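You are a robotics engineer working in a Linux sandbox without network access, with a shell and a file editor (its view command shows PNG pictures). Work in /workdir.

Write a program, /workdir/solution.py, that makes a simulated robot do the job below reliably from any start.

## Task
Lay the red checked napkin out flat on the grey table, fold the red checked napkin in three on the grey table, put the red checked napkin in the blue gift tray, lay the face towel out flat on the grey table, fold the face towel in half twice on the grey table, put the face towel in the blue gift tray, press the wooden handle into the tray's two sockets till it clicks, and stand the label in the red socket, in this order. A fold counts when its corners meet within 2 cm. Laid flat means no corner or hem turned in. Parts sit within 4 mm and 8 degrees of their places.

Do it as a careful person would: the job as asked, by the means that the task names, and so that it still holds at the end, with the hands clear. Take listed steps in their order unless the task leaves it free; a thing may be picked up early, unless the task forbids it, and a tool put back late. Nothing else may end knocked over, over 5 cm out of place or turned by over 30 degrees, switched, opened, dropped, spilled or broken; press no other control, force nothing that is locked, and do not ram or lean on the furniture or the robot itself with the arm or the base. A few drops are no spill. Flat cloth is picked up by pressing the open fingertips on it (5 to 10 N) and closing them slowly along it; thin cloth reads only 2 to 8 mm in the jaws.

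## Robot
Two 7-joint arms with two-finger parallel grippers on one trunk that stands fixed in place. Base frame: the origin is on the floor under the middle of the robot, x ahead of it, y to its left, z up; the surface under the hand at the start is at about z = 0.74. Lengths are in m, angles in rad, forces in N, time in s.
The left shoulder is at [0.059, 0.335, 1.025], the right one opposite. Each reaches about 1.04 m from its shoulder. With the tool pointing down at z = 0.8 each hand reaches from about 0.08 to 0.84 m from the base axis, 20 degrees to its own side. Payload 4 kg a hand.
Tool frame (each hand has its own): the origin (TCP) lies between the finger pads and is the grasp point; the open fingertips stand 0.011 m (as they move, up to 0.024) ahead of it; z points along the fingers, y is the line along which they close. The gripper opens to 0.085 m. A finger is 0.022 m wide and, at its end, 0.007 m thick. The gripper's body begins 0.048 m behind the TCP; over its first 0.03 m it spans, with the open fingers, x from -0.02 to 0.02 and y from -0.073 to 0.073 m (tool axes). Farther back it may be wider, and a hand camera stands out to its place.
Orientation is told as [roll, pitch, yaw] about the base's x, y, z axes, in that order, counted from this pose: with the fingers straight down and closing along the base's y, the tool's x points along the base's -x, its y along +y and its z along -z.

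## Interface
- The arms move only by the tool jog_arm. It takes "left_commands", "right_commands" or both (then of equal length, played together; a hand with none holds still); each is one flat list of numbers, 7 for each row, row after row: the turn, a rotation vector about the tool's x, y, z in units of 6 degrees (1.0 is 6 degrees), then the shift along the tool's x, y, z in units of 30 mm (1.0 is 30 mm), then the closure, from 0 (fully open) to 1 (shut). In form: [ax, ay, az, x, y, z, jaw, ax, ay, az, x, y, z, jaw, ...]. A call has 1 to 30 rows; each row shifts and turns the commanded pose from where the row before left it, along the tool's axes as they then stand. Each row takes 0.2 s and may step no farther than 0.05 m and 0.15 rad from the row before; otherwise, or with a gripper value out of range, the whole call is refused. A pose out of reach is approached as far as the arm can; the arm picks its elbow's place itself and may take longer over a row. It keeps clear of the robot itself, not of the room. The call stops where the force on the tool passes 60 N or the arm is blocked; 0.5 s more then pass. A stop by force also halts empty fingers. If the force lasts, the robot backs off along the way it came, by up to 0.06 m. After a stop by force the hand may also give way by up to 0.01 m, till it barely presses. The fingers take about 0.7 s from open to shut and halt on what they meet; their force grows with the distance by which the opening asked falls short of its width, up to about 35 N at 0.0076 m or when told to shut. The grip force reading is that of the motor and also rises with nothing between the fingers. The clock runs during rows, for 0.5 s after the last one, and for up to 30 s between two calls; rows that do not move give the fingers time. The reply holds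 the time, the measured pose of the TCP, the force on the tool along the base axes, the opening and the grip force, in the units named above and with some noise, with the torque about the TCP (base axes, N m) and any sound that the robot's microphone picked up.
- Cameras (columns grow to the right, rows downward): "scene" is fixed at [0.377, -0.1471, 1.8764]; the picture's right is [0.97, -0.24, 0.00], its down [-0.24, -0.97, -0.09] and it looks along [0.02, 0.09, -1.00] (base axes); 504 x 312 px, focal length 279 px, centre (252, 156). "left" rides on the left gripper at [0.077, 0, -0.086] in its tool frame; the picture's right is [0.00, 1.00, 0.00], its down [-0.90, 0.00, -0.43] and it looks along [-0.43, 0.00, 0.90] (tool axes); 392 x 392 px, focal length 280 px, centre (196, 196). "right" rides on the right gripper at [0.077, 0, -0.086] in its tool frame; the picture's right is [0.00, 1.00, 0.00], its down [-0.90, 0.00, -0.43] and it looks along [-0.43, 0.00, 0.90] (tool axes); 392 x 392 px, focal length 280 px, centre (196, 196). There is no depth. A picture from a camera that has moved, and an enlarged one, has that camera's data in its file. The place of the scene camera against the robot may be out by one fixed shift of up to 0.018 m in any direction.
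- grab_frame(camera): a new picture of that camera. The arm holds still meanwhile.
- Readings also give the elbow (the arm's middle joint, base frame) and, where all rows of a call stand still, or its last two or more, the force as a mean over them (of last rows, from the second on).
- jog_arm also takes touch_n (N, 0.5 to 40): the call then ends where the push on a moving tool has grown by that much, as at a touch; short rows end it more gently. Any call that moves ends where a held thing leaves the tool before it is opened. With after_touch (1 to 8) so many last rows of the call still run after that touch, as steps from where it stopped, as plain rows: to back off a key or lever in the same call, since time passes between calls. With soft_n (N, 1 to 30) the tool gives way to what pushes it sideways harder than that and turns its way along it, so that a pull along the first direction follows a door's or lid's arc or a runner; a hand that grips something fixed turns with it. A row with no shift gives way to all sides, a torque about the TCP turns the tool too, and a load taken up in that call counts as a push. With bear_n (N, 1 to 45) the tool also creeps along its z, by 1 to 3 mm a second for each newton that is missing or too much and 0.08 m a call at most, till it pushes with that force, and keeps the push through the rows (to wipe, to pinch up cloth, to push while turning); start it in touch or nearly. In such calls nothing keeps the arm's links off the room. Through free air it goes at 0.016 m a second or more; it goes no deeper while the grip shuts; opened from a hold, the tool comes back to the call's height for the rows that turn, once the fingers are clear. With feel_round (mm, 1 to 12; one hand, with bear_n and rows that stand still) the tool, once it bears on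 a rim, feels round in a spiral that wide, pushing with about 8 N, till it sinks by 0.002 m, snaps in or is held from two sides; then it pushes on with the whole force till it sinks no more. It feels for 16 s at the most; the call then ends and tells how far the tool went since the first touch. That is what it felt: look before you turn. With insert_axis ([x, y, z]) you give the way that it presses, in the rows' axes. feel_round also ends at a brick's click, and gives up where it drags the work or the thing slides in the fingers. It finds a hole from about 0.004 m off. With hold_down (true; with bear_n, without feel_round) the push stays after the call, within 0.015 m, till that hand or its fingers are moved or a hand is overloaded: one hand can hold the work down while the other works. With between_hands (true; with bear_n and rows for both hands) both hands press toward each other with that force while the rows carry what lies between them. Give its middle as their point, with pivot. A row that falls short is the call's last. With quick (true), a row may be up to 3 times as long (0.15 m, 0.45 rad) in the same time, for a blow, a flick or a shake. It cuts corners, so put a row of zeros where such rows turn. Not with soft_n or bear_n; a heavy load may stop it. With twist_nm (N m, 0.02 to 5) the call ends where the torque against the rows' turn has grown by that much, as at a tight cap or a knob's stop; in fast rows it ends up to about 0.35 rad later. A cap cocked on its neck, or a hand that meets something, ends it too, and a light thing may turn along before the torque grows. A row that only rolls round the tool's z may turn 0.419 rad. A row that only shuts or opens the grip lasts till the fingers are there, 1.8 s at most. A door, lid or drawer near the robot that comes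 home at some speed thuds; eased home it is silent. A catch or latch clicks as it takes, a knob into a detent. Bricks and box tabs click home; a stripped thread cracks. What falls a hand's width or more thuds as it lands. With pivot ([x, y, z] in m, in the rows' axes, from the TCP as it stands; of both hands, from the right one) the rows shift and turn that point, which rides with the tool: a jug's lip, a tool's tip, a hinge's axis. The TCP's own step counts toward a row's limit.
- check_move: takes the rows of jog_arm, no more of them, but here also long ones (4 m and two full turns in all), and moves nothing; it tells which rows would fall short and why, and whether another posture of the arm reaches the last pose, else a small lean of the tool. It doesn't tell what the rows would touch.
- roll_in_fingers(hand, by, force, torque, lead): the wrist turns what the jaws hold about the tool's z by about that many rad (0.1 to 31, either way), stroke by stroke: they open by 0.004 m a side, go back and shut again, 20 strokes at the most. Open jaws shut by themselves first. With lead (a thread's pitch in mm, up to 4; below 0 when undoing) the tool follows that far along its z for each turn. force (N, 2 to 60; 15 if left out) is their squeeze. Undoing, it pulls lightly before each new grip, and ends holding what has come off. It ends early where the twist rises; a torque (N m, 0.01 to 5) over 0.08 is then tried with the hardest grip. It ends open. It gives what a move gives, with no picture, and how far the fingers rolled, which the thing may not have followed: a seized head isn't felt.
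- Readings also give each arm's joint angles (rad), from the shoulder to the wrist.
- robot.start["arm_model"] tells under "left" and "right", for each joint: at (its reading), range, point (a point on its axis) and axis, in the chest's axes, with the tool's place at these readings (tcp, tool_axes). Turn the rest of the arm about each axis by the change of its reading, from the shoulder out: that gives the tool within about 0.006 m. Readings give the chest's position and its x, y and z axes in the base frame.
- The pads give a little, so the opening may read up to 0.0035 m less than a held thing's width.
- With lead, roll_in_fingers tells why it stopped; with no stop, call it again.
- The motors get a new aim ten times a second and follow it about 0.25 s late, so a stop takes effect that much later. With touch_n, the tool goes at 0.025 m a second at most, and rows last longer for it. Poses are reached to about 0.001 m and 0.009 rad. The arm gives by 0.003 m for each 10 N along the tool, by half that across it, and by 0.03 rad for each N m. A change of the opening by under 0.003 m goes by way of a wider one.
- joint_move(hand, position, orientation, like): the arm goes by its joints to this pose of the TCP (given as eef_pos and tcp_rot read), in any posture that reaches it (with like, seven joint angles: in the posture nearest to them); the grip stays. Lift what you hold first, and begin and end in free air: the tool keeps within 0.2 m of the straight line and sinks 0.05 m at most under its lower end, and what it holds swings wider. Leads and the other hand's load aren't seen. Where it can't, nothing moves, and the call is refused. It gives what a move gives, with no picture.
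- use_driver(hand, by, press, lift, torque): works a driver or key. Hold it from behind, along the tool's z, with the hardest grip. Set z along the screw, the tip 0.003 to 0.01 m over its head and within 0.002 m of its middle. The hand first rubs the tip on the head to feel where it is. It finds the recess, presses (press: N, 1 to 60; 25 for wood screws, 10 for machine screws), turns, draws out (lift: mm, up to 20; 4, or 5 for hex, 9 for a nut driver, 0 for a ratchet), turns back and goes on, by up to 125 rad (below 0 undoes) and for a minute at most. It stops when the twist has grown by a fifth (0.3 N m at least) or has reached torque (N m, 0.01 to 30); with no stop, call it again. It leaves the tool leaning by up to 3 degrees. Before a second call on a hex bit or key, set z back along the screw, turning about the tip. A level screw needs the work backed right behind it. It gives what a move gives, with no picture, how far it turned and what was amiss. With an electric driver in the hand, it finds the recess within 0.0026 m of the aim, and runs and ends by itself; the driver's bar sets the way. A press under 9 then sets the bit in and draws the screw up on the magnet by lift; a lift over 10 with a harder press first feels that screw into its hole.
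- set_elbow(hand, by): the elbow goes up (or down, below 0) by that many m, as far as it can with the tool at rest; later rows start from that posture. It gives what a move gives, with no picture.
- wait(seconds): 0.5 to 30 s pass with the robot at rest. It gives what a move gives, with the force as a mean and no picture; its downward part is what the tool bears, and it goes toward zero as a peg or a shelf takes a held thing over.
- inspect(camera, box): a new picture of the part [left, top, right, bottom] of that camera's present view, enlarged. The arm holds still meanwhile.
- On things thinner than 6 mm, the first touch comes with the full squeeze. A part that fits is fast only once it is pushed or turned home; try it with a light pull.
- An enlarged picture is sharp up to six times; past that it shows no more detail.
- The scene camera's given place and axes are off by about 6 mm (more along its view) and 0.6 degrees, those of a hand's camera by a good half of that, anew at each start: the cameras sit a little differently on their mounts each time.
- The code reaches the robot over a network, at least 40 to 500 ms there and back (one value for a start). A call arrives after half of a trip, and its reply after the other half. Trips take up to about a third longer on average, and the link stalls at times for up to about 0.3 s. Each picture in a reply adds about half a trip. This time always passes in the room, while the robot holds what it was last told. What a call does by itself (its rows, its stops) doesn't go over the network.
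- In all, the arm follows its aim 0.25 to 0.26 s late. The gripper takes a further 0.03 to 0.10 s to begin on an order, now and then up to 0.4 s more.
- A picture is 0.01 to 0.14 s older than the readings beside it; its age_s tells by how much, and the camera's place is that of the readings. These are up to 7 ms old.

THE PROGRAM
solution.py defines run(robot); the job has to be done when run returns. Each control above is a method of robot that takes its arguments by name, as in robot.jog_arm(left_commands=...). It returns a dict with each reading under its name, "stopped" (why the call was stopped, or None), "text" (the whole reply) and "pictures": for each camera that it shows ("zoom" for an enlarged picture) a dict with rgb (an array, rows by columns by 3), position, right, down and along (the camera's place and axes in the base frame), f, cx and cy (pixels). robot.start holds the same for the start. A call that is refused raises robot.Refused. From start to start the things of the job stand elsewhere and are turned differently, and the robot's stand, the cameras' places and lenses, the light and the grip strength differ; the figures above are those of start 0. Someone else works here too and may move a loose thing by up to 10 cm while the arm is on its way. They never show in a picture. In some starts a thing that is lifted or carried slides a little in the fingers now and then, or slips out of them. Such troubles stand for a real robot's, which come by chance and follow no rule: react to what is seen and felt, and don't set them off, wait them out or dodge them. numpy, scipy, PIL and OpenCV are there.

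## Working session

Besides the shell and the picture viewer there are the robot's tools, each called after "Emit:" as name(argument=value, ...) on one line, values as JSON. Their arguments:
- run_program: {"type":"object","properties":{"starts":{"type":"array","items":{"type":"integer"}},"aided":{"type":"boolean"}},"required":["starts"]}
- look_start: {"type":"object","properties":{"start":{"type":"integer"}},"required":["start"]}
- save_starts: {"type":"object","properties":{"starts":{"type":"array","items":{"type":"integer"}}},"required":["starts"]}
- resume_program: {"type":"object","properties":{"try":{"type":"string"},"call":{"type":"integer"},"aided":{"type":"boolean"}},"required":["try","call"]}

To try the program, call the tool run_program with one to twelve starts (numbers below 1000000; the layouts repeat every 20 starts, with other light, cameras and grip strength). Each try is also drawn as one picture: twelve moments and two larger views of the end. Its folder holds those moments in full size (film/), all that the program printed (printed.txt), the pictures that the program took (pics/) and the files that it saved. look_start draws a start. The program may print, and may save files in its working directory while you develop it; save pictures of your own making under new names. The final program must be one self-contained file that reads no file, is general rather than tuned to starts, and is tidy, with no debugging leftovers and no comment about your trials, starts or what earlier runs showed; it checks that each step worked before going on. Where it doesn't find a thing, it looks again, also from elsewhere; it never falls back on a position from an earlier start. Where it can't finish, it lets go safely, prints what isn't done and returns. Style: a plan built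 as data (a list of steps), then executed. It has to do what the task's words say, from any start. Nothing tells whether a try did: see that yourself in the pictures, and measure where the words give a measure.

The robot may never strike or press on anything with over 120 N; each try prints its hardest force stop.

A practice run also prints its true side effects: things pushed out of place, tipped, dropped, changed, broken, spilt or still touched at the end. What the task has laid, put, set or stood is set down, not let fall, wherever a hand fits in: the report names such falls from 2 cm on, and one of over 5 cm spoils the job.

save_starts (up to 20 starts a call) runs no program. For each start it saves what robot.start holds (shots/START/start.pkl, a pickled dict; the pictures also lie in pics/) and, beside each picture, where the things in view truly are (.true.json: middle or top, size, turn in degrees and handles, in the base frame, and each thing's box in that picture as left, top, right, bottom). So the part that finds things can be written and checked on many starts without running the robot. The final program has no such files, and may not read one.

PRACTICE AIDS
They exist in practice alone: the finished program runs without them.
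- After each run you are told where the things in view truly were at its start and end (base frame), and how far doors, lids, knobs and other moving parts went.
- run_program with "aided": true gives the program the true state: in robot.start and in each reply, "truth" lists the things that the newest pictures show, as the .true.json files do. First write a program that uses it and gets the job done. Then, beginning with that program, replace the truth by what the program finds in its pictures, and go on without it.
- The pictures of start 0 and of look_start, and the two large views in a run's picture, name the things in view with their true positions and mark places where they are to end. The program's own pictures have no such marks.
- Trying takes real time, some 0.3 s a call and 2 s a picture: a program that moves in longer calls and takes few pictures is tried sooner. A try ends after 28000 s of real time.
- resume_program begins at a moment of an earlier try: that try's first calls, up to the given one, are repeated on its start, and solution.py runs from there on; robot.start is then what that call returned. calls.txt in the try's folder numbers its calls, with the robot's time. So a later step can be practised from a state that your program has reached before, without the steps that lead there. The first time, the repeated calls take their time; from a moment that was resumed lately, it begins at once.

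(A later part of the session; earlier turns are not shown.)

View /workdir/tmp/m.png

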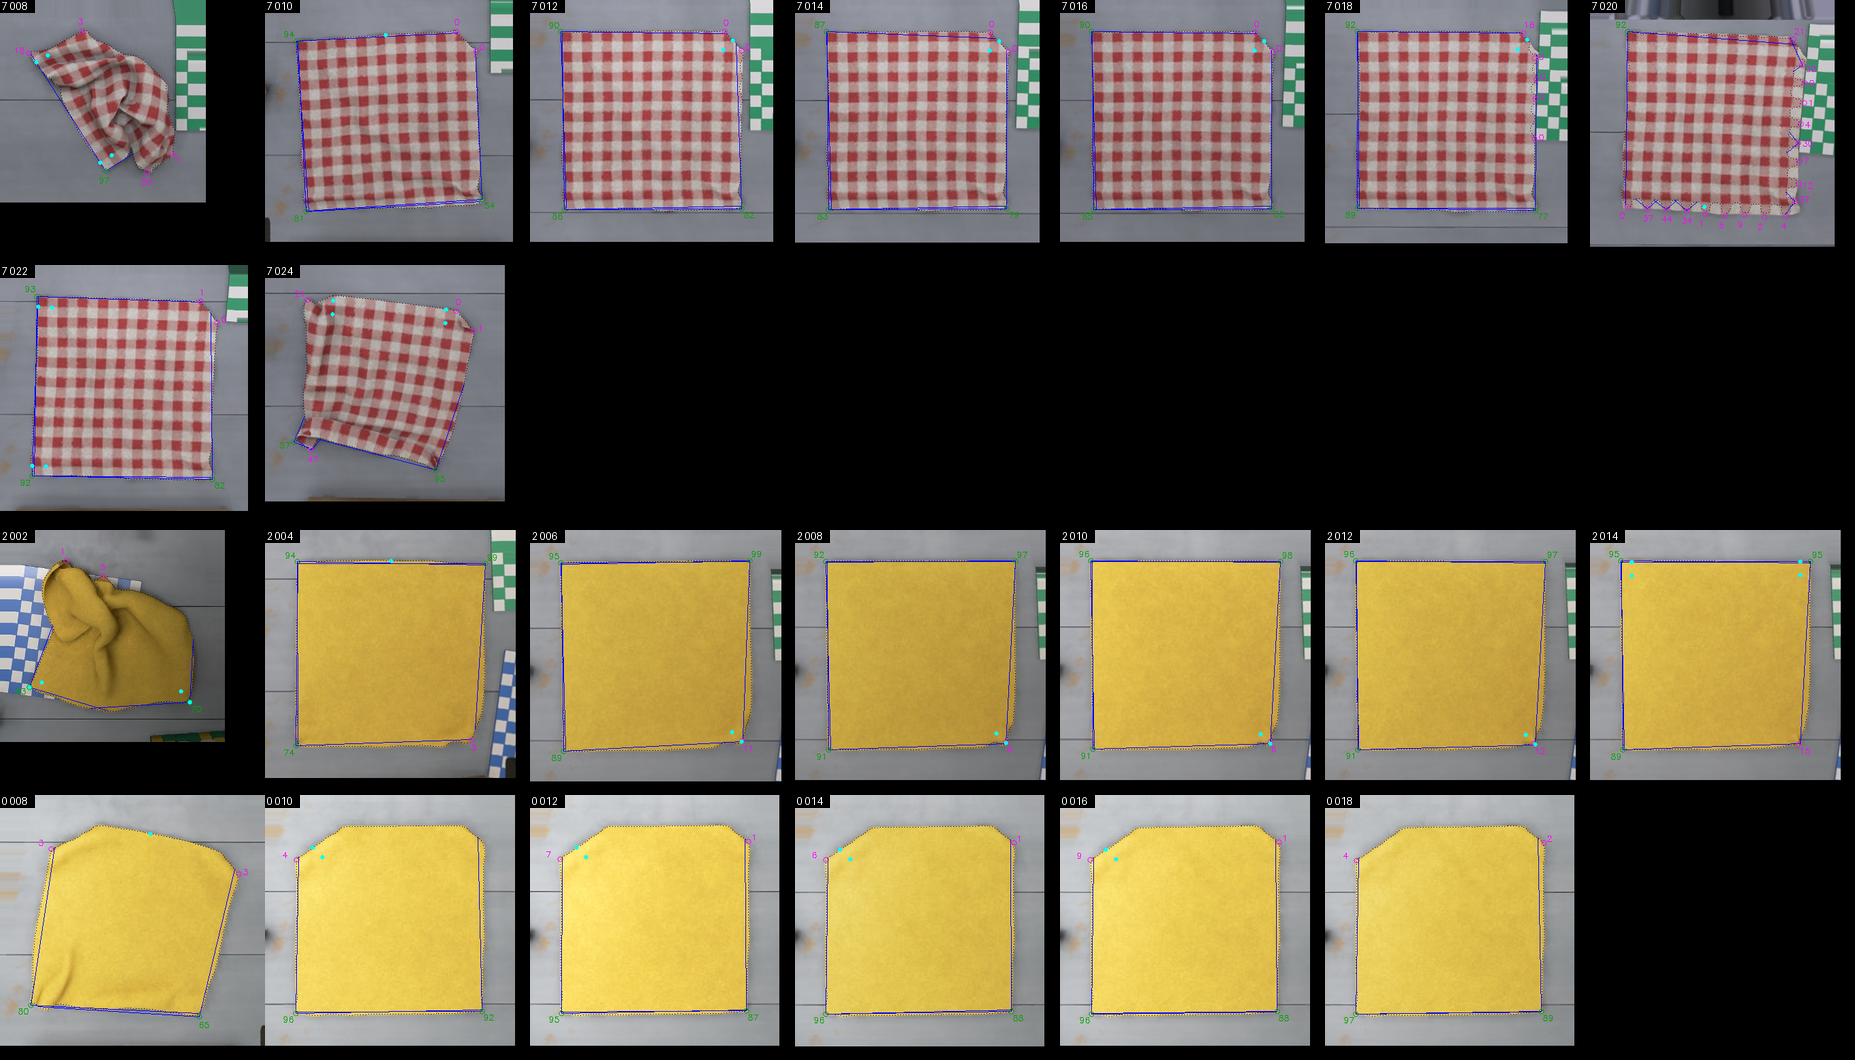

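```bash
cd /workdir; ls; wc -l src/*; cat build.sh; cat src/10_core.py
```

```text
__pycache__
body.py
body_unfold.py
build.sh
calib.pkl
dv.py
grid.py
lib0.py
lv.py
mock.py
mont.py
old
pics
q0.txt
queue.txt
runs
seq.py
shots
sol.py
solution.py
src
start0
stat1.py
stat2.py
summ.py
t1.py
t10.py
t11.py
t12.py
t13.py
t14.py
t15.py
t16.py
t17.py
t2.py
t3.py
t4.py
t5.py
t6.py
t7.py
t8.py
t9.py
tmp
  201 src/10_core.py
   84 src/20_view.py
   68 src/25_calibrate.py
  167 src/30_outline.py
   41 src/40_room.py
  109 src/45_worker.py
  207 src/50_cloth.py
  192 src/52_spread.py
  147 src/54_fold.py
  100 src/90_dev.py
 1316 total
#!/bin/bash
# usage: build.sh body.py  -> solution.py and sol.py
cat src/[1-8]*.py src/90_dev.py > sol.py
[ -n "$1" ] && cat sol.py $1 > solution.py
python3 -m py_compile sol.py solution.py
import copy
import itertools
from collections import namedtuple

import cv2
import numpy as np
from scipy import ndimage, optimize
from scipy.spatial.transform import Rotation

HANDS = ("left", "right")
SIDE = {"left": 1.0, "right": -1.0}
FULL_OPENING = 0.0853
QUARTER = np.pi / 2
GIVE = np.array([0.00015, 0.00015, 0.0003])   # m the arm yields for each newton


class StepFailed(Exception):
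    """A step of the plan could not be brought to its end."""


# ------------------------------------------------------------------ geometry

def unit(v):
    v = np.asarray(v, float)
    return v / max(np.linalg.norm(v), 1e-12)


def heading(angle):
    return np.array([np.cos(angle), np.sin(angle)])


def bearing(v):
    return float(np.arctan2(v[1], v[0]))


def left_of(v):
    return np.array([-v[1], v[0]])


def nearest_turn(angle, to, period=2 * np.pi):
    """The angle plus the multiple of the period that lies nearest to `to`."""
    return to + (angle - to + period / 2) % period - period / 2


def pose(xy, z, yaw=0.0, pitch=0.0, roll=0.0):
    """A tool pose: position, then yaw (not wrapped, it tells the wrist's winding), pitch and roll."""
    return np.array([xy[0], xy[1], z, yaw, pitch, roll], float)


def axes_of(p):
    (cy, cp, cr), (sy, sp, sr) = np.cos(p[3:]), np.sin(p[3:])
    return np.array([[-cy * cp, cy * sp * sr - sy * cr, -cy * sp * cr - sy * sr],
                     [-sy * cp, sy * sp * sr + cy * cr, -sy * sp * cr + cy * sr],
                     [sp, cp * sr, -cp * cr]])


def shifted(p, dx=0.0, dy=0.0, dz=0.0):
    return p + np.array([dx, dy, dz, 0, 0, 0])


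def tip_reach(opening):
    """How far the fingertips stand ahead of the TCP at this opening."""
    return 0.024 - 0.013 * (opening / FULL_OPENING) ** 2.3


# -------------------------------------------------------------------- motion

class Reach:
    """What one arm can reach, judged by where its wrist would be."""

    def __init__(self, start, hand):
        model = start["arm_model"][hand]
        points = np.array(model["point"] + [model["tcp"]]) @ np.array(start["chest axes"]) + start["chest position"]
        self.side = SIDE[hand]
        self.shoulder = points[1]
        self.upper, self.fore, self.hand = np.linalg.norm(np.diff(points[[1, 3, 5, 7]], axis=0), axis=1)

    def to_wrist(self, p):
        return p[:3] - self.hand * axes_of(p)[:, 2] - self.shoulder

    def shortfall(self, p):
        """Above zero where the elbow or the wrist would come too near the end of its range."""
        line = self.to_wrist(p)
        span = np.linalg.norm(line)
        dip = np.arccos(np.clip((span ** 2 + self.fore ** 2 - self.upper ** 2) / (2 * span * self.fore), -1, 1))
        slope = np.arcsin(line[2] / span) - dip
        forearm = np.r_[np.cos(slope) * unit(line[:2]), np.sin(slope)]
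        bend = np.arccos(np.clip(forearm @ axes_of(p)[:, 2], -1, 1))
        return max(span - (self.upper + self.fore - 0.02), 0.29 - span, 0.3 * (bend - 1.9))

    def can_wind(self, p):
        return 0.1 < self.side * (p[3] - bearing(self.to_wrist(p))) < 5.7

    def leaned(self, p):
        """The pose, with the tool leaned as far as it takes to bring it within reach."""
        p = p.copy()
        for _ in range(12):
            short = self.shortfall(p)
            if short <= 1e-4:
                break
            slope = np.array([self.shortfall(p + 1e-3 * np.eye(6)[k]) - short for k in (4, 5)]) / 1e-3
            p[4:] -= unit(slope) * min(0.1, short / max(np.linalg.norm(slope), 1e-6))
        return p


class Arms:
    """Both arms, moved through way points given in the base frame."""

    def __init__(self, robot):
        self.robot = robot
        self.reading = robot.start
        self.aim = {h: np.zeros(6) for h in HANDS}
        self.aim = {h: self.measured(h) for h in HANDS}
        self.gap = {h: FULL_OPENING for h in HANDS}
        self.reach = {h: Reach(robot.start, h) for h in HANDS}

    def measured(self, hand):
        roll, pitch, yaw = self.reading[hand + "_tcp_rot"]
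        return np.r_[self.reading[hand + "_eef_pos"], nearest_turn(yaw, self.aim[hand][3]), pitch, roll]

    def opening(self, hand):
        return self.reading[hand + "_opening"]

    def force(self, hand):
        return np.array(self.reading[hand + "_ft_force"])

    def note(self, reply):
        if "left_eef_pos" in reply:
            self.reading = reply
        return reply

    def play(self, tracks, gaps=None, **options):
        """Runs one row for each pose of the tracks; gaps holds each hand's opening, or one for each row."""
        count = len(next(iter(tracks.values())))
        rows = {}
        for hand, track in tracks.items():
            widths = np.broadcast_to((gaps or {}).get(hand, self.gap[hand]), count)
            before, rows[hand] = self.aim[hand], []
            for p, width in zip(track, widths):
                axes = axes_of(before)
                turn = Rotation.from_matrix(axes.T @ axes_of(p)).as_rotvec() / np.radians(6)
                shift = axes.T @ (p[:3] - before[:3]) / 0.03
                rows[hand].append([*turn, *shift, np.clip(1 - width / FULL_OPENING, 0, 1)])
                before = p
        for first in range(0, count, 30):
            last = min(first + 30, count) - 1
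            commands = {h + "_commands": [float(v) for row in rows[h][first:last + 1] for v in row] for h in rows}
            reply = self.note(self.robot.jog_arm(**commands, **options))
            for hand, track in tracks.items():
                self.aim[hand] = np.array(track[last])
                self.gap[hand] = FULL_OPENING * (1 - rows[hand][last][6])
            if reply["stopped"] or "bear_n" in options or "out of reach" in reply["text"]:
                for hand in tracks:
                    self.aim[hand] = shifted(self.measured(hand), *(-GIVE * self.force(hand)))
            if reply["stopped"] or "out of reach" in reply["text"]:
                if 'as much as was asked' not in str(reply["stopped"]): log('STOP', str(reply["stopped"])[:70], [l[:260] for l in reply["text"].split("\n") if "out of reach" in l], {h: np.round(self.aim[h], 3).tolist() for h in tracks})
                break
        return reply

    def move(self, paths, gaps=None, speed=0.22, spin=0.7, **options):
        """Moves the hands together through their way points, leaning them where reach asks for it."""
        def durations(points):
            legs = [np.maximum(np.linalg.norm(np.diff(p[:, :3], axis=0), axis=1) / speed,
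                               np.linalg.norm(np.diff(p[:, 3:], axis=0), axis=1) / spin) for p in points.values()]
            return np.r_[0, np.cumsum(np.maximum(np.max(legs, axis=0), 1e-6))]

        def sampled(points, marks, times):
            return {h: np.column_stack([np.interp(times, marks, column) for column in p.T]) for h, p in points.items()}

        points = {h: np.vstack([self.aim[h], np.atleast_2d(p)]) for h, p in paths.items()}
        marks = durations(points)
        points = sampled(points, marks, np.union1d(marks, np.arange(0, marks[-1], 0.04 / speed)))
        points = {h: np.array([p[0]] + [self.reach[h].leaned(q) for q in p[1:]]) for h, p in points.items()}
        marks = durations(points)
        weights = np.ones(int(np.ceil(marks[-1] / 0.2 + 0.35)))
        if len(weights) > 2:
            weights = np.r_[weights[1:], 0.65, 0.25]
        return self.play(sampled(points, marks, np.cumsum(weights) / weights.sum() * marks[-1]), gaps, **options)

    def arrived(self, hand, p):
        return np.linalg.norm(self.aim[hand][:3] - p[:3]) < 0.005 and abs(self.aim[hand][3] - p[3]) < 0.06

    def is_contorted(self, hand):
        joints = self.reading[hand + "_joint angles"]
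        return joints[1] < -0.35 or abs(joints[2]) > 1.6 or abs(joints[4]) > 1.9

    def straighten(self, hand, p):
        """Brings the arm to this pose by its joints, in the posture that it had at the start."""
        try:
            self.note(self.robot.joint_move(hand=hand, position=p[:3].tolist(), orientation=p[:2:-1].tolist(),
                                            like=self.robot.start[hand + "_joint angles"]))
        except self.robot.Refused as e:
            log('REFUSED', str(e)[:300])
            return
        self.aim[hand] = p
        self.aim[hand] = self.measured(hand)
        state(self, 'straightened', [hand])

    def hold(self, gaps, rows=1, **options):
        """Rows that stand still and only work the fingers."""
        return self.play({h: [self.aim[h]] * rows for h in gaps}, gaps, **options)
```

```bash
cd /workdir; cat src/20_view.py src/25_calibrate.py
```

```text
# -------------------------------------------------------------------- vision

TABLE_Z = 0.74
TABLE_X, TABLE_Y = (0.28, 0.93), (-0.74, 0.54)
CELL = 0.001                                  # m for each cell of a map


class View:
    """A picture with its camera, and each pixel's colour told against the table's grey."""

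    def __init__(self, picture):
        self.rgb = np.asarray(picture["rgb"], np.float32)
        self.eye = np.array(picture["position"], float)
        self.axes = Rotation.from_matrix(np.column_stack([picture[k] for k in ("right", "down", "along")])).as_matrix()
        self.f = picture["f"]
        self.centre = np.array([picture["cx"], picture["cy"]]) - 0.5
        self.free = np.ones(self.rgb.shape[:2], np.uint8)

    def remounted(self, error):
        view = copy.copy(self)
        view.eye = self.eye + self.axes @ error[:3]
        view.axes = self.axes @ Rotation.from_rotvec(error[3:]).as_matrix()
        return view

    def blank_fingers(self, tool, opening):
        """Marks the pixels that the camera's own gripper covers."""
        for side in (1, -1):
            points = [(x, side * y, z) for x, z, ys in ((0.013, tip_reach(opening) + 0.001, (-0.002, 0.010)),
                                                        (-0.013, tip_reach(opening) + 0.001, (-0.002, 0.010)),
                                                        (0.016, -0.035, (-0.006, 0.035)), (0.022, -0.07, (-0.06, 0.05)),
                                                        (-0.022, -0.07, (-0.06, 0.05)))
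                      for y in opening / 2 + np.array(ys)]
            pixels = self.project(tool[:3] + np.array(points) @ axes_of(tool).T)
            cv2.fillConvexPoly(self.free, cv2.convexHull(np.clip(pixels, -5000, 5000).astype(np.int32)), 0)

    def project(self, points):
        local = (np.asarray(points, float) - self.eye) @ self.axes
        return self.centre + self.f * local[..., :2] / np.maximum(local[..., 2:], 1e-6)

    def ray(self, pixels):
        flat = (np.asarray(pixels, float) - self.centre) / self.f
        return np.concatenate([flat, np.ones(flat.shape[:-1] + (1,))], -1) @ self.axes.T

    def on_level(self, pixels, z):
        ray = self.ray(pixels)
        return (self.eye + ray * (z - self.eye[2]) / ray[..., 2:])[..., :2]


class Map:
    """A view laid out on a level plane: rows run along the base's x, columns along its y."""

    def __init__(self, view, z, xs=TABLE_X, ys=TABLE_Y):
        self.view, self.z = view, z
        self.origin = np.array([xs[0], ys[0]])
        x, y = np.meshgrid(np.arange(xs[0], xs[1], CELL), np.arange(ys[0], ys[1], CELL), indexing="ij")
        pixels = view.project(np.stack([x, y, np.full_like(x, z)], -1)).astype(np.float32)
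        self.seen = cv2.remap(view.free, pixels[..., 0], pixels[..., 1], cv2.INTER_NEAREST) > 0
        self.rgb = cv2.remap(view.rgb, pixels[..., 0], pixels[..., 1], cv2.INTER_LINEAR, borderMode=cv2.BORDER_REPLICATE)
        logs = np.log(cv2.GaussianBlur(self.rgb, (0, 0), 0.8) + 4)
        tones = np.stack([logs[..., 0] - logs[..., 1], logs[..., 1] - logs[..., 2], logs[..., 1]], -1)
        on_table = self.seen & (x > TABLE_X[0]) & (x < TABLE_X[1]) & (y > TABLE_Y[0]) & (y < TABLE_Y[1])
        grey = commonest(tones[on_table & (logs[..., 1] > 4.2) & (np.abs(tones[..., :2]).max(-1) < 0.25)])
        self.red, self.yellow, self.light = np.moveaxis(tones - grey, -1, 0)

    def place(self, cells):
        return self.origin + CELL * np.asarray(cells, float)

    def cell(self, xy):
        return (np.asarray(xy, float) - self.origin) / CELL


def commonest(tones):
    """The most frequent colour among these, with its median brightness."""
    tones = tones[::7]
    if len(tones) < 20:
        return np.array([0.0, 0.0, 5.0])
    middle = np.median(tones, axis=0)
    for reach in (0.08, 0.05, 0.03, 0.03):
        near = np.linalg.norm(tones[:, :2] - middle[:2], axis=1) < reach
        if near.any():
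            middle = np.median(tones[near], axis=0)
    return middle


# -------------------------------------------------------- camera calibration

def landmarks(view):
    large = cv2.resize(view.rgb, None, fx=2, fy=2, interpolation=cv2.INTER_CUBIC).clip(0, 255).astype(np.uint8)
    mask = cv2.resize(cv2.erode(view.free, np.ones((13, 13), np.uint8)), large.shape[1::-1], interpolation=cv2.INTER_NEAREST)
    finder = cv2.SIFT_create(900, contrastThreshold=0.02, edgeThreshold=5, enable_precise_upscale=True)
    keys, marks = finder.detectAndCompute(cv2.cvtColor(large, cv2.COLOR_RGB2GRAY), mask)
    if len(keys) < 2:
        return np.zeros((0, 2)), np.zeros((0, 128), np.float32)
    return (np.array([k.pt for k in keys]) - 0.5) / 2, marks


def triangulated(eyes, rays, weights):
    """For each bundle of rays, the point nearest to them all, and how far each ray passes it by."""
    rays = rays / np.linalg.norm(rays, axis=-1, keepdims=True)
    across = np.eye(3) - rays[..., :, None] * rays[..., None, :]
    weighted = across * weights[..., None, None]
    points = np.linalg.solve(weighted.sum(-3) + 1e-9 * np.eye(3), (weighted @ eyes[..., None]).sum(-3))
    return points[..., 0], (across @ (points[..., None, :, :] - eyes[..., None]))[..., 0]


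def tracks_through(views, found, slack):
    """Pixels of the landmarks that show in three views or more, NaN where a view lacks them."""
    tracks = []
    for a, (pixels_a, marks_a) in enumerate(found):
        track = np.full((len(pixels_a), len(views), 2), np.nan)
        track[:, a] = pixels_a
        for b, (pixels_b, marks_b) in enumerate(found):
            if a == b or not len(pixels_a) or not len(pixels_b):
                continue
            rays = views[a].ray(pixels_a)
            low, high = (views[b].project(views[a].eye + rays * (z - views[a].eye[2]) / rays[:, 2:])[:, None]
                         for z in (TABLE_Z, TABLE_Z + 0.07))
            share = np.clip(((pixels_b - low) * (high - low)).sum(-1) / (((high - low) ** 2).sum(-1) + 1e-9), 0, 1)
            unlike = np.sqrt(np.abs((marks_a ** 2).sum(1)[:, None] + (marks_b ** 2).sum(1) - 2 * marks_a @ marks_b.T))
            unlike[np.linalg.norm(pixels_b - low - share[..., None] * (high - low), axis=-1) > slack] = 1e4
            best = unlike.argmin(1)
            rivals = np.where(np.linalg.norm(pixels_b - pixels_b[best, None], axis=-1) > 2, unlike, 1e4).min(1)
            sure = unlike.min(1) < np.minimum(240, 0.75 * rivals)
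            track[sure, b] = pixels_b[best[sure]]
        tracks.append(track[np.isfinite(track[..., 0]).sum(1) >= 3])
    return np.concatenate(tracks)


def mount_error(views):
    """How a hand's camera sits on its mount (shift, then turn, in its own axes), or None if the views don't tell."""
    found = [landmarks(v) for v in views]
    error = np.zeros(6)
    for slack, scales in ((18, (0.006, 0.003, 0.0015, 0.0008)), (2.5, (0.0008, 0.0005, 0.0004, 0.0004))):
        tracks = tracks_through([v.remounted(error) for v in views], found, slack)
        if len(tracks) < 40:
            return None
        seen = np.isfinite(tracks[..., 0]) * 1.0
        weights = seen

        def misses(error):
            moved = [v.remounted(error) for v in views]
            rays = np.stack([v.ray(np.nan_to_num(tracks[:, k])) for k, v in enumerate(moved)], 1)
            return triangulated(np.array([v.eye for v in moved]), rays, weights)[1]

        for scale in np.repeat(scales, 2):
            weights = seen / (1 + (misses(error) ** 2).sum(-1) / scale ** 2) ** 2
            error = optimize.least_squares(lambda e: np.r_[(misses(e) * np.sqrt(weights)[..., None]).ravel(), 0.1 * e],
                                           error, x_scale=0.003, max_nfev=3).x
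    log('calib', len(tracks), ((weights > 0.3).sum(1) >= 3).sum(), error * 1000)
    return error if ((weights > 0.3).sum(1) >= 3).sum() >= 30 else None
```

```bash
cd /workdir; cat src/30_outline.py src/40_room.py src/45_worker.py
```

```text
# ------------------------------------------------------------ cloth outlines

Bite = namedtuple("Bite", "at inward")        # a point of the rim, and the way into the cloth


def grown(mask, radius):
    return cv2.distanceTransform((~mask).astype(np.uint8), cv2.DIST_L2, 5) * CELL <= radius


def closed(mask, radius):
    return ~grown(~grown(mask, radius), radius)


def opened(mask, radius):
    return grown(~grown(~mask, radius), radius)


def largest(mask, weight=None):
    """The connected patch that holds the most of `weight`."""
    count, labels = cv2.connectedComponents(mask.astype(np.uint8))
    sums = np.bincount(labels[mask if weight is None else mask & weight], minlength=max(count, 2))
    return labels == 1 + np.argmax(sums[1:])


def mat_colours(m):
    green = (m.red < -0.07) & (m.yellow > 0.04)
    blue = (m.red < -0.12) & (m.yellow < -0.15)
    return opened(green & m.seen, 0.002), opened(blue & m.seen, 0.002)


def brighter_than_table(m, away):
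    """How much lighter each cell is than the bare table round about it; `away` are the cells that may be table."""
    bare = (away & m.seen & (np.abs(m.red) < 0.04) & (np.abs(m.yellow) < 0.04)).astype(np.float32)
    return m.light - cv2.blur(m.light * bare, (61, 61)) / (cv2.blur(bare, (61, 61)) + 1e-4)


def napkin_mask(m):
    red = opened(m.seen & (m.red > 0.16) & (m.yellow < np.minimum(0.26, m.red * 0.8)) & (m.yellow > -0.1) & (m.light > -1.6), 0.0015)
    body = largest(closed(red, 0.009))
    green, blue = mat_colours(m)
    bright = np.clip(brighter_than_table(m, ~grown(body, 0.008)), 0, 0.3)
    cream = (m.red + m.yellow + 0.4 * bright > 0.105) & (m.yellow < m.red + 0.4 * bright - 0.01) & (m.yellow < 0.26)
    cream &= grown(body, 0.017) & ~grown(green | blue, 0.012) & m.seen & (m.yellow > 0)
    return ndimage.binary_fill_holes(largest(opened(closed(body | cream, 0.002), 0.002), body))


def towel_mask(m):
    yellow = m.seen & (m.yellow > 0.42) & (m.red > -0.02) & (m.light > -1.6)
    body = largest(opened(yellow & (m.red < 0.38 * m.yellow), 0.009))
    return ndimage.binary_fill_holes(largest(opened(grown(body, 0.006) & yellow, 0.0015), body))


class Corner:
    """A point of an outline, with the straight stretches that leave it."""

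    def __init__(self, ring, index):
        self.ways, self.runs = [], []
        middles = []
        for step in (1, -1):
            side = np.roll(ring, -index, axis=0)[::step] if step > 0 else np.roll(ring[::-1], index + 1, axis=0)
            run = straight_run(side[:len(ring) // 2])
            near = side[4:max(min(run, 40), 14)]
            way = np.linalg.svd(near - near.mean(0))[2][0]
            self.ways.append(way * np.sign(way @ (near[-1] - side[0])))
            self.runs.append(side[:run + 1].copy())
            middles.append(near.mean(0))
        self.angle = float(np.arccos(np.clip(self.ways[0] @ self.ways[1], -1, 1)))
        self.inward = unit(left_of(self.ways[0]) - left_of(self.ways[1]) + self.ways[0] + self.ways[1])
        self.at = ring[index]
        along = np.linalg.lstsq(np.column_stack([self.ways[0], -self.ways[1]]), middles[1] - middles[0], rcond=None)[0]
        crossing = middles[0] + along[0] * self.ways[0]
        self.blunt = float(np.linalg.norm(crossing - self.at))
        if self.blunt < 0.006:
            self.at = crossing
        self.lengths = [float(np.linalg.norm(run[-1] - self.at)) for run in self.runs]
        self.squareness = float(np.exp(-((self.angle - QUARTER) / 0.33) ** 2 - (self.blunt / 0.009) ** 2)
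                                * min(1.0, min(self.lengths) / 0.04))


def straight_run(points):
    """How many of these points follow the first one in a nearly straight line."""
    best = 10
    for end in range(12, len(points), 2):
        chord = points[end] - points[0]
        off = np.abs((points[:end] - points[0]) @ left_of(unit(chord))).max()
        if off < 0.003 + 0.028 * np.linalg.norm(chord):
            best = end
        elif off > 0.016:
            break
    reach = (points[:best + 1] - points[0]) @ unit(points[max(best - 12, 6)] - points[0])
    bends = np.diff(reach[::3]) < 0.0018
    late = np.flatnonzero(bends[-5:])
    return best if not len(late) or best < 20 else 3 * (len(bends) - 5 + late[0])


class Outline:
    """The rim of a cloth seen from above: a ring of points one millimetre apart, running anticlockwise."""

    def __init__(self, m, mask):
        self.map, self.mask = m, mask
        self.area = mask.sum() * CELL ** 2
        contour = max(cv2.findContours(mask.astype(np.uint8), cv2.RETR_EXTERNAL, cv2.CHAIN_APPROX_NONE)[0], key=len)
        ring = ndimage.gaussian_filter1d(m.place(contour[:, 0, ::-1]), 1.2, axis=0, mode="wrap")
        if np.sum(ring[:, 0] * np.roll(ring[:, 1], -1) - ring[:, 1] * np.roll(ring[:, 0], -1)) < 0:
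            ring = ring[::-1]
        loop = np.vstack([ring, ring[:1]])
        arc = np.r_[0, np.cumsum(np.linalg.norm(np.diff(loop, axis=0), axis=1))]
        self.ring = np.column_stack([np.interp(np.arange(0, arc[-1], 0.001), arc, c) for c in loop.T])
        self.middle = m.place(np.argwhere(mask).mean(0))
        self.whole = not (grown(mask, 0.004) & ~m.seen).any() and not (mask[[0, -1]].any() or mask[:, [0, -1]].any())
        turn = (self.turning(9) + self.turning(20)) / 2
        peaks = np.flatnonzero((turn == ndimage.maximum_filter1d(turn, 31, mode="wrap")) & (turn > 0.6))
        self.corners = [Corner(self.ring, i) for i in peaks]

    def along_checks(self, start, way, length, inward):
        """From 0 to 1: how well the check pattern beside this stretch of the rim runs along with it."""
        along, across = np.meshgrid(np.arange(0.004, length - 0.003, 0.001), np.arange(0.003, 0.024, 0.001))
        cells = self.map.cell(start + along[..., None] * way + across[..., None] * inward)
        red = ndimage.gaussian_filter(ndimage.map_coordinates(self.map.red, np.moveaxis(cells, -1, 0), order=1), 0.5)
        slope = np.gradient(red, axis=1) + 1j * np.gradient(red, axis=0)
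        fit = (np.abs(slope) ** 2 * np.cos(4 * np.angle(slope))).sum() / ((np.abs(slope) ** 2).sum() + 1e-9)
        return float(np.clip((fit - 0.08) / 0.25, 0.05, 1))

    def turning(self, span):
        back, on = self.ring - np.roll(self.ring, span, axis=0), np.roll(self.ring, -span, axis=0) - self.ring
        return np.arctan2(back[:, 0] * on[:, 1] - back[:, 1] * on[:, 0], (back * on).sum(1))

    def edges(self):
        """The four sides of the rectangle that fits the outline best, anticlockwise."""
        box = cv2.boxPoints(cv2.minAreaRect((self.ring * 1000).astype(np.float32))).astype(float) / 1000
        if left_of(box[1] - box[0]) @ (box[2] - box[1]) < 0:
            box = box[::-1]
        lines = []
        for a, b in zip(box, np.roll(box, -1, axis=0)):
            way, length = unit(b - a), np.linalg.norm(b - a)
            along = np.linspace(0.12, 0.88, 40) * length
            beside = np.abs((self.ring - a) @ way - along[:, None]) < 0.0015
            depth = np.where(beside, (self.ring - a) @ left_of(way), 0.3).min(1)
            slope, offset = 0.0, np.median(depth)
            for reach in (0.012, 0.006, 0.003):
                fits = np.abs(depth - offset - slope * along) < reach
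                if fits.sum() > 12:
                    slope = np.clip(np.polyfit(along[fits], depth[fits], 1)[0], -0.3, 0.3)
                    offset = np.mean(depth[fits] - slope * along[fits])
            lines.append((a + offset * left_of(way), unit(way + slope * left_of(way))))
        corners = [p + u * np.linalg.solve(np.column_stack([u, -v]), q - p)[0] for (p, u), (q, v) in zip(lines, lines[-1:] + lines)]
        return [Edge(a, b, self.ring) for a, b in zip(corners, corners[1:] + corners)]

    def edge(self, outward):
        return min(self.edges(), key=lambda e: e.inward @ outward)


class Edge:
    """A side of a cloth that lies as a rectangle; `fault` tells how far the rim strays from it."""

    def __init__(self, a, b, ring):
        self.ends, self.middle = (a, b), (a + b) / 2
        self.length, self.way = float(np.linalg.norm(b - a)), unit(b - a)
        self.inward = left_of(self.way)
        points = np.linspace(a, b, 60)
        misses = np.linalg.norm(points[:, None] - ring, axis=-1).min(1)
        self.fault, self.worst = float(misses.max()), points[misses.argmax()]

    def bites(self, inset):
        return [Bite(self.ends[0] + self.way * inset, self.inward), Bite(self.ends[1] - self.way * inset, self.inward)]


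# ------------------------------------------------------- things on the table

class Block:
    """An upright box on the table; its length runs along `angle`."""

    def __init__(self, middle, angle, length, width, top):
        self.middle, self.angle = np.array(middle[:2], float), angle
        self.length, self.width, self.top = length, width, top

    def local(self, xy):
        return (np.asarray(xy) - self.middle) @ np.array([heading(self.angle), heading(self.angle + QUARTER)]).T

    def at(self, along, across=0.0):
        return self.middle + along * heading(self.angle) + across * heading(self.angle + QUARTER)

    def distance(self, points):
        beyond = np.c_[np.abs(self.local(points[:, :2])) - [self.length / 2, self.width / 2], points[:, 2] - self.top]
        return np.linalg.norm(np.maximum(beyond, 0), axis=1)


def hand_spheres(p, opening):
    """Balls (middle, radius) that together cover the gripper, its camera and the wrist."""
    balls = [(0, 0, z, 0.046) for z in (-0.11, -0.15, -0.19, -0.23, -0.27)] + [(0.085, 0, -0.1, 0.03), (0.05, 0, -0.11, 0.025)]
    for side in (1, -1):
        balls += [(0, side * (opening / 2 + 0.002), 0.008, 0.012), (0, side * (opening / 2 + 0.008), -0.015, 0.015),
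                  (0, side * (opening / 2 + 0.014), -0.04, 0.02), (0, side * 0.045, -0.068, 0.028)]
    balls = np.array(balls)
    return p[:3] + balls[:, :3] @ axes_of(p).T, balls[:, 3]


def clearance(p, opening, blocks):
    middles, radii = hand_spheres(p, opening)
    return min([(block.distance(middles) - radii).min() for block in blocks], default=1.0)


def hands_apart(p, q, opening):
    (middles_p, radii), (middles_q, _) = hand_spheres(p, opening), hand_spheres(q, opening)
    radii[:5] += 0.009
    return (np.linalg.norm(middles_p[:, None] - middles_q, axis=-1) - radii[:, None] - radii).min()


# ------------------------------------------------------------ hands and eyes

CARRY_Z = 0.96
CAMERA_AXES = np.array([[0, 1, 0], [-0.903, 0, -0.43], [-0.43, 0, 0.903]]).T


def fingertips_at(xy, z, yaw, pitch=0.0, roll=0.0, opening=0.0):
    """The tool pose that puts the middle between the fingertips over this point, and their lowest edge at z."""
    p = pose(xy, z, yaw, pitch, roll)
    axes = axes_of(p)
    p[:3] -= axes[:, 2] * tip_reach(opening)
    p[2] += 0.006 * abs(axes[2, 0]) + (opening / 2 + 0.005) * abs(axes[2, 1])
    return p


def tips_of(p, opening=0.0):
    return p[:3] + axes_of(p)[:, 2] * tip_reach(opening)


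def camera_over(xy, z, yaw=0.0, pitch=0.0, roll=0.0):
    """The tool pose at this height whose camera has this spot of the table in the clear middle of its picture."""
    p = pose(xy, z, yaw, pitch, roll)
    eye, ray = axes_of(p) @ [0.077, 0, -0.086], axes_of(p) @ [-0.24, 0, 0.97]
    return shifted(p, *-(eye + ray * (TABLE_Z - z - eye[2]) / ray[2])[:2])


def camera_at(eye, target, yaw):
    """The tool pose with this yaw that puts the camera here and the target in the clear middle of its picture."""
    way = unit(np.asarray(target) - eye)
    ahead, aside = way[:2] @ heading(yaw), way[:2] @ heading(yaw + QUARTER)
    roll = np.arcsin(aside / 0.97)
    p = pose(eye, eye[2], yaw, np.arctan2(0.24, 0.97 * np.cos(roll)) - np.arctan2(ahead, -way[2]), roll)
    return shifted(p, *-(axes_of(p) @ [0.077, 0, -0.086]))


def other(hand):
    return HANDS[1 - HANDS.index(hand)]


class Worker:
    """The robot with its calibrated cameras, and what it knows of the things that stand on the table."""

    def __init__(self, robot):
        self.arms = Arms(robot)
        self.robot = robot
        self.mount = {h: np.zeros(6) for h in HANDS}
        self.blocks = {}

    def picture(self, hand, box=None):
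        arms = self.arms
        if box is None:
            picture = arms.note(self.robot.grab_frame(camera=hand))["pictures"][hand]
        else:
            picture = arms.note(self.robot.inspect(camera=hand, box=[int(v) for v in box]))["pictures"]["zoom"]
        view = View(picture).remounted(self.mount[hand])
        view.blank_fingers(arms.measured(hand), arms.opening(hand))
        keep_view(view, arms.reading)
        return view

    def close_up(self, hand, points, border=0.012):
        """An enlarged picture of these points, from where the hand stands."""
        tool = self.arms.measured(hand)
        local = ((np.atleast_2d(points) - tool[:3]) @ axes_of(tool) - [0.077, 0, -0.086]) @ CAMERA_AXES
        pixels = 196 + 280 * local[:, :2] / local[:, 2:]
        half = np.clip(np.ptp(pixels, axis=0).max() / 2 + 280 * border / local[:, 2].min() + 8, 33, 196)
        middle = np.clip((pixels.min(0) + pixels.max(0)) / 2, half, 392 - half)
        return self.picture(hand, [*(middle - half), *(middle + half)])

    def reaching(self, hand, xy, z, yaw, pitch=0.0):
        """The pose that puts the fingertips here, leaned no more than reach asks for."""
        p = fingertips_at(xy, z, yaw, pitch)
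        for _ in range(3):
            p = fingertips_at(xy, z, *self.arms.reach[hand].leaned(p)[3:])
        return p

    def parked(self, hand):
        return pose((0.42, 0.40), 1.08, 0.8, 0.1) if hand == "left" else pose((0.42, -0.45), 1.08, -0.8, 0.1)

    def go(self, paths, gaps=None):
        """Moves these hands through their way points, one after the other if need be, while an idle hand makes room."""
        arms, paths = self.arms, {h: np.atleast_2d(p) for h, p in paths.items()}
        count = len(next(iter(paths.values())))
        arms.move({h: paths.get(h, [self.parked(h)] * count) for h in HANDS}, gaps)
        for step in range(count):
            for hand in HANDS[::-1]:
                if hand in paths and not arms.arrived(hand, paths[hand][-1]):
                    arms.move({hand: paths[hand][step]}, gaps)
        return all(arms.arrived(h, p[-1]) for h, p in paths.items())

    def relax(self):
        """With empty hands in free air, takes an arm out of a twisted posture."""
        for hand in HANDS:
            if self.arms.is_contorted(hand):
                self.arms.move({h: shifted(p, dz=max(0.0, 1.03 - p[2])) for h, p in self.arms.aim.items()})
                self.arms.straighten(hand, self.parked(hand))

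    def calibrate(self, hand):
        side, views = SIDE[hand], []
        middle = np.array([0.46, 0.13 + 0.06 * side])
        for dx, dy, z, yaw, pitch in ((0, -0.12, 1.05, 0.1, 0), (0, 0.1, 1.03, 0.1, 0), (0, 0, 0.96, 0.1, -0.3), (0.1, 0, 1.0, 1.57, 0.5),
                                      (-0.08, 0, 1.0, 1.57, 0.5), (0, 0, 0.96, 3.14, 0.6), (0, 0.1, 1.03, 3.14, 0), (0, -0.12, 1.05, 3.14, 0)):
            self.go({hand: camera_over(middle + [dx, dy], z, yaw * side, pitch)})
            self.robot.wait(seconds=0.5)
            views.append(self.picture(hand))
        error = mount_error(views)
        if error is not None:
            self.mount[hand] += error
```

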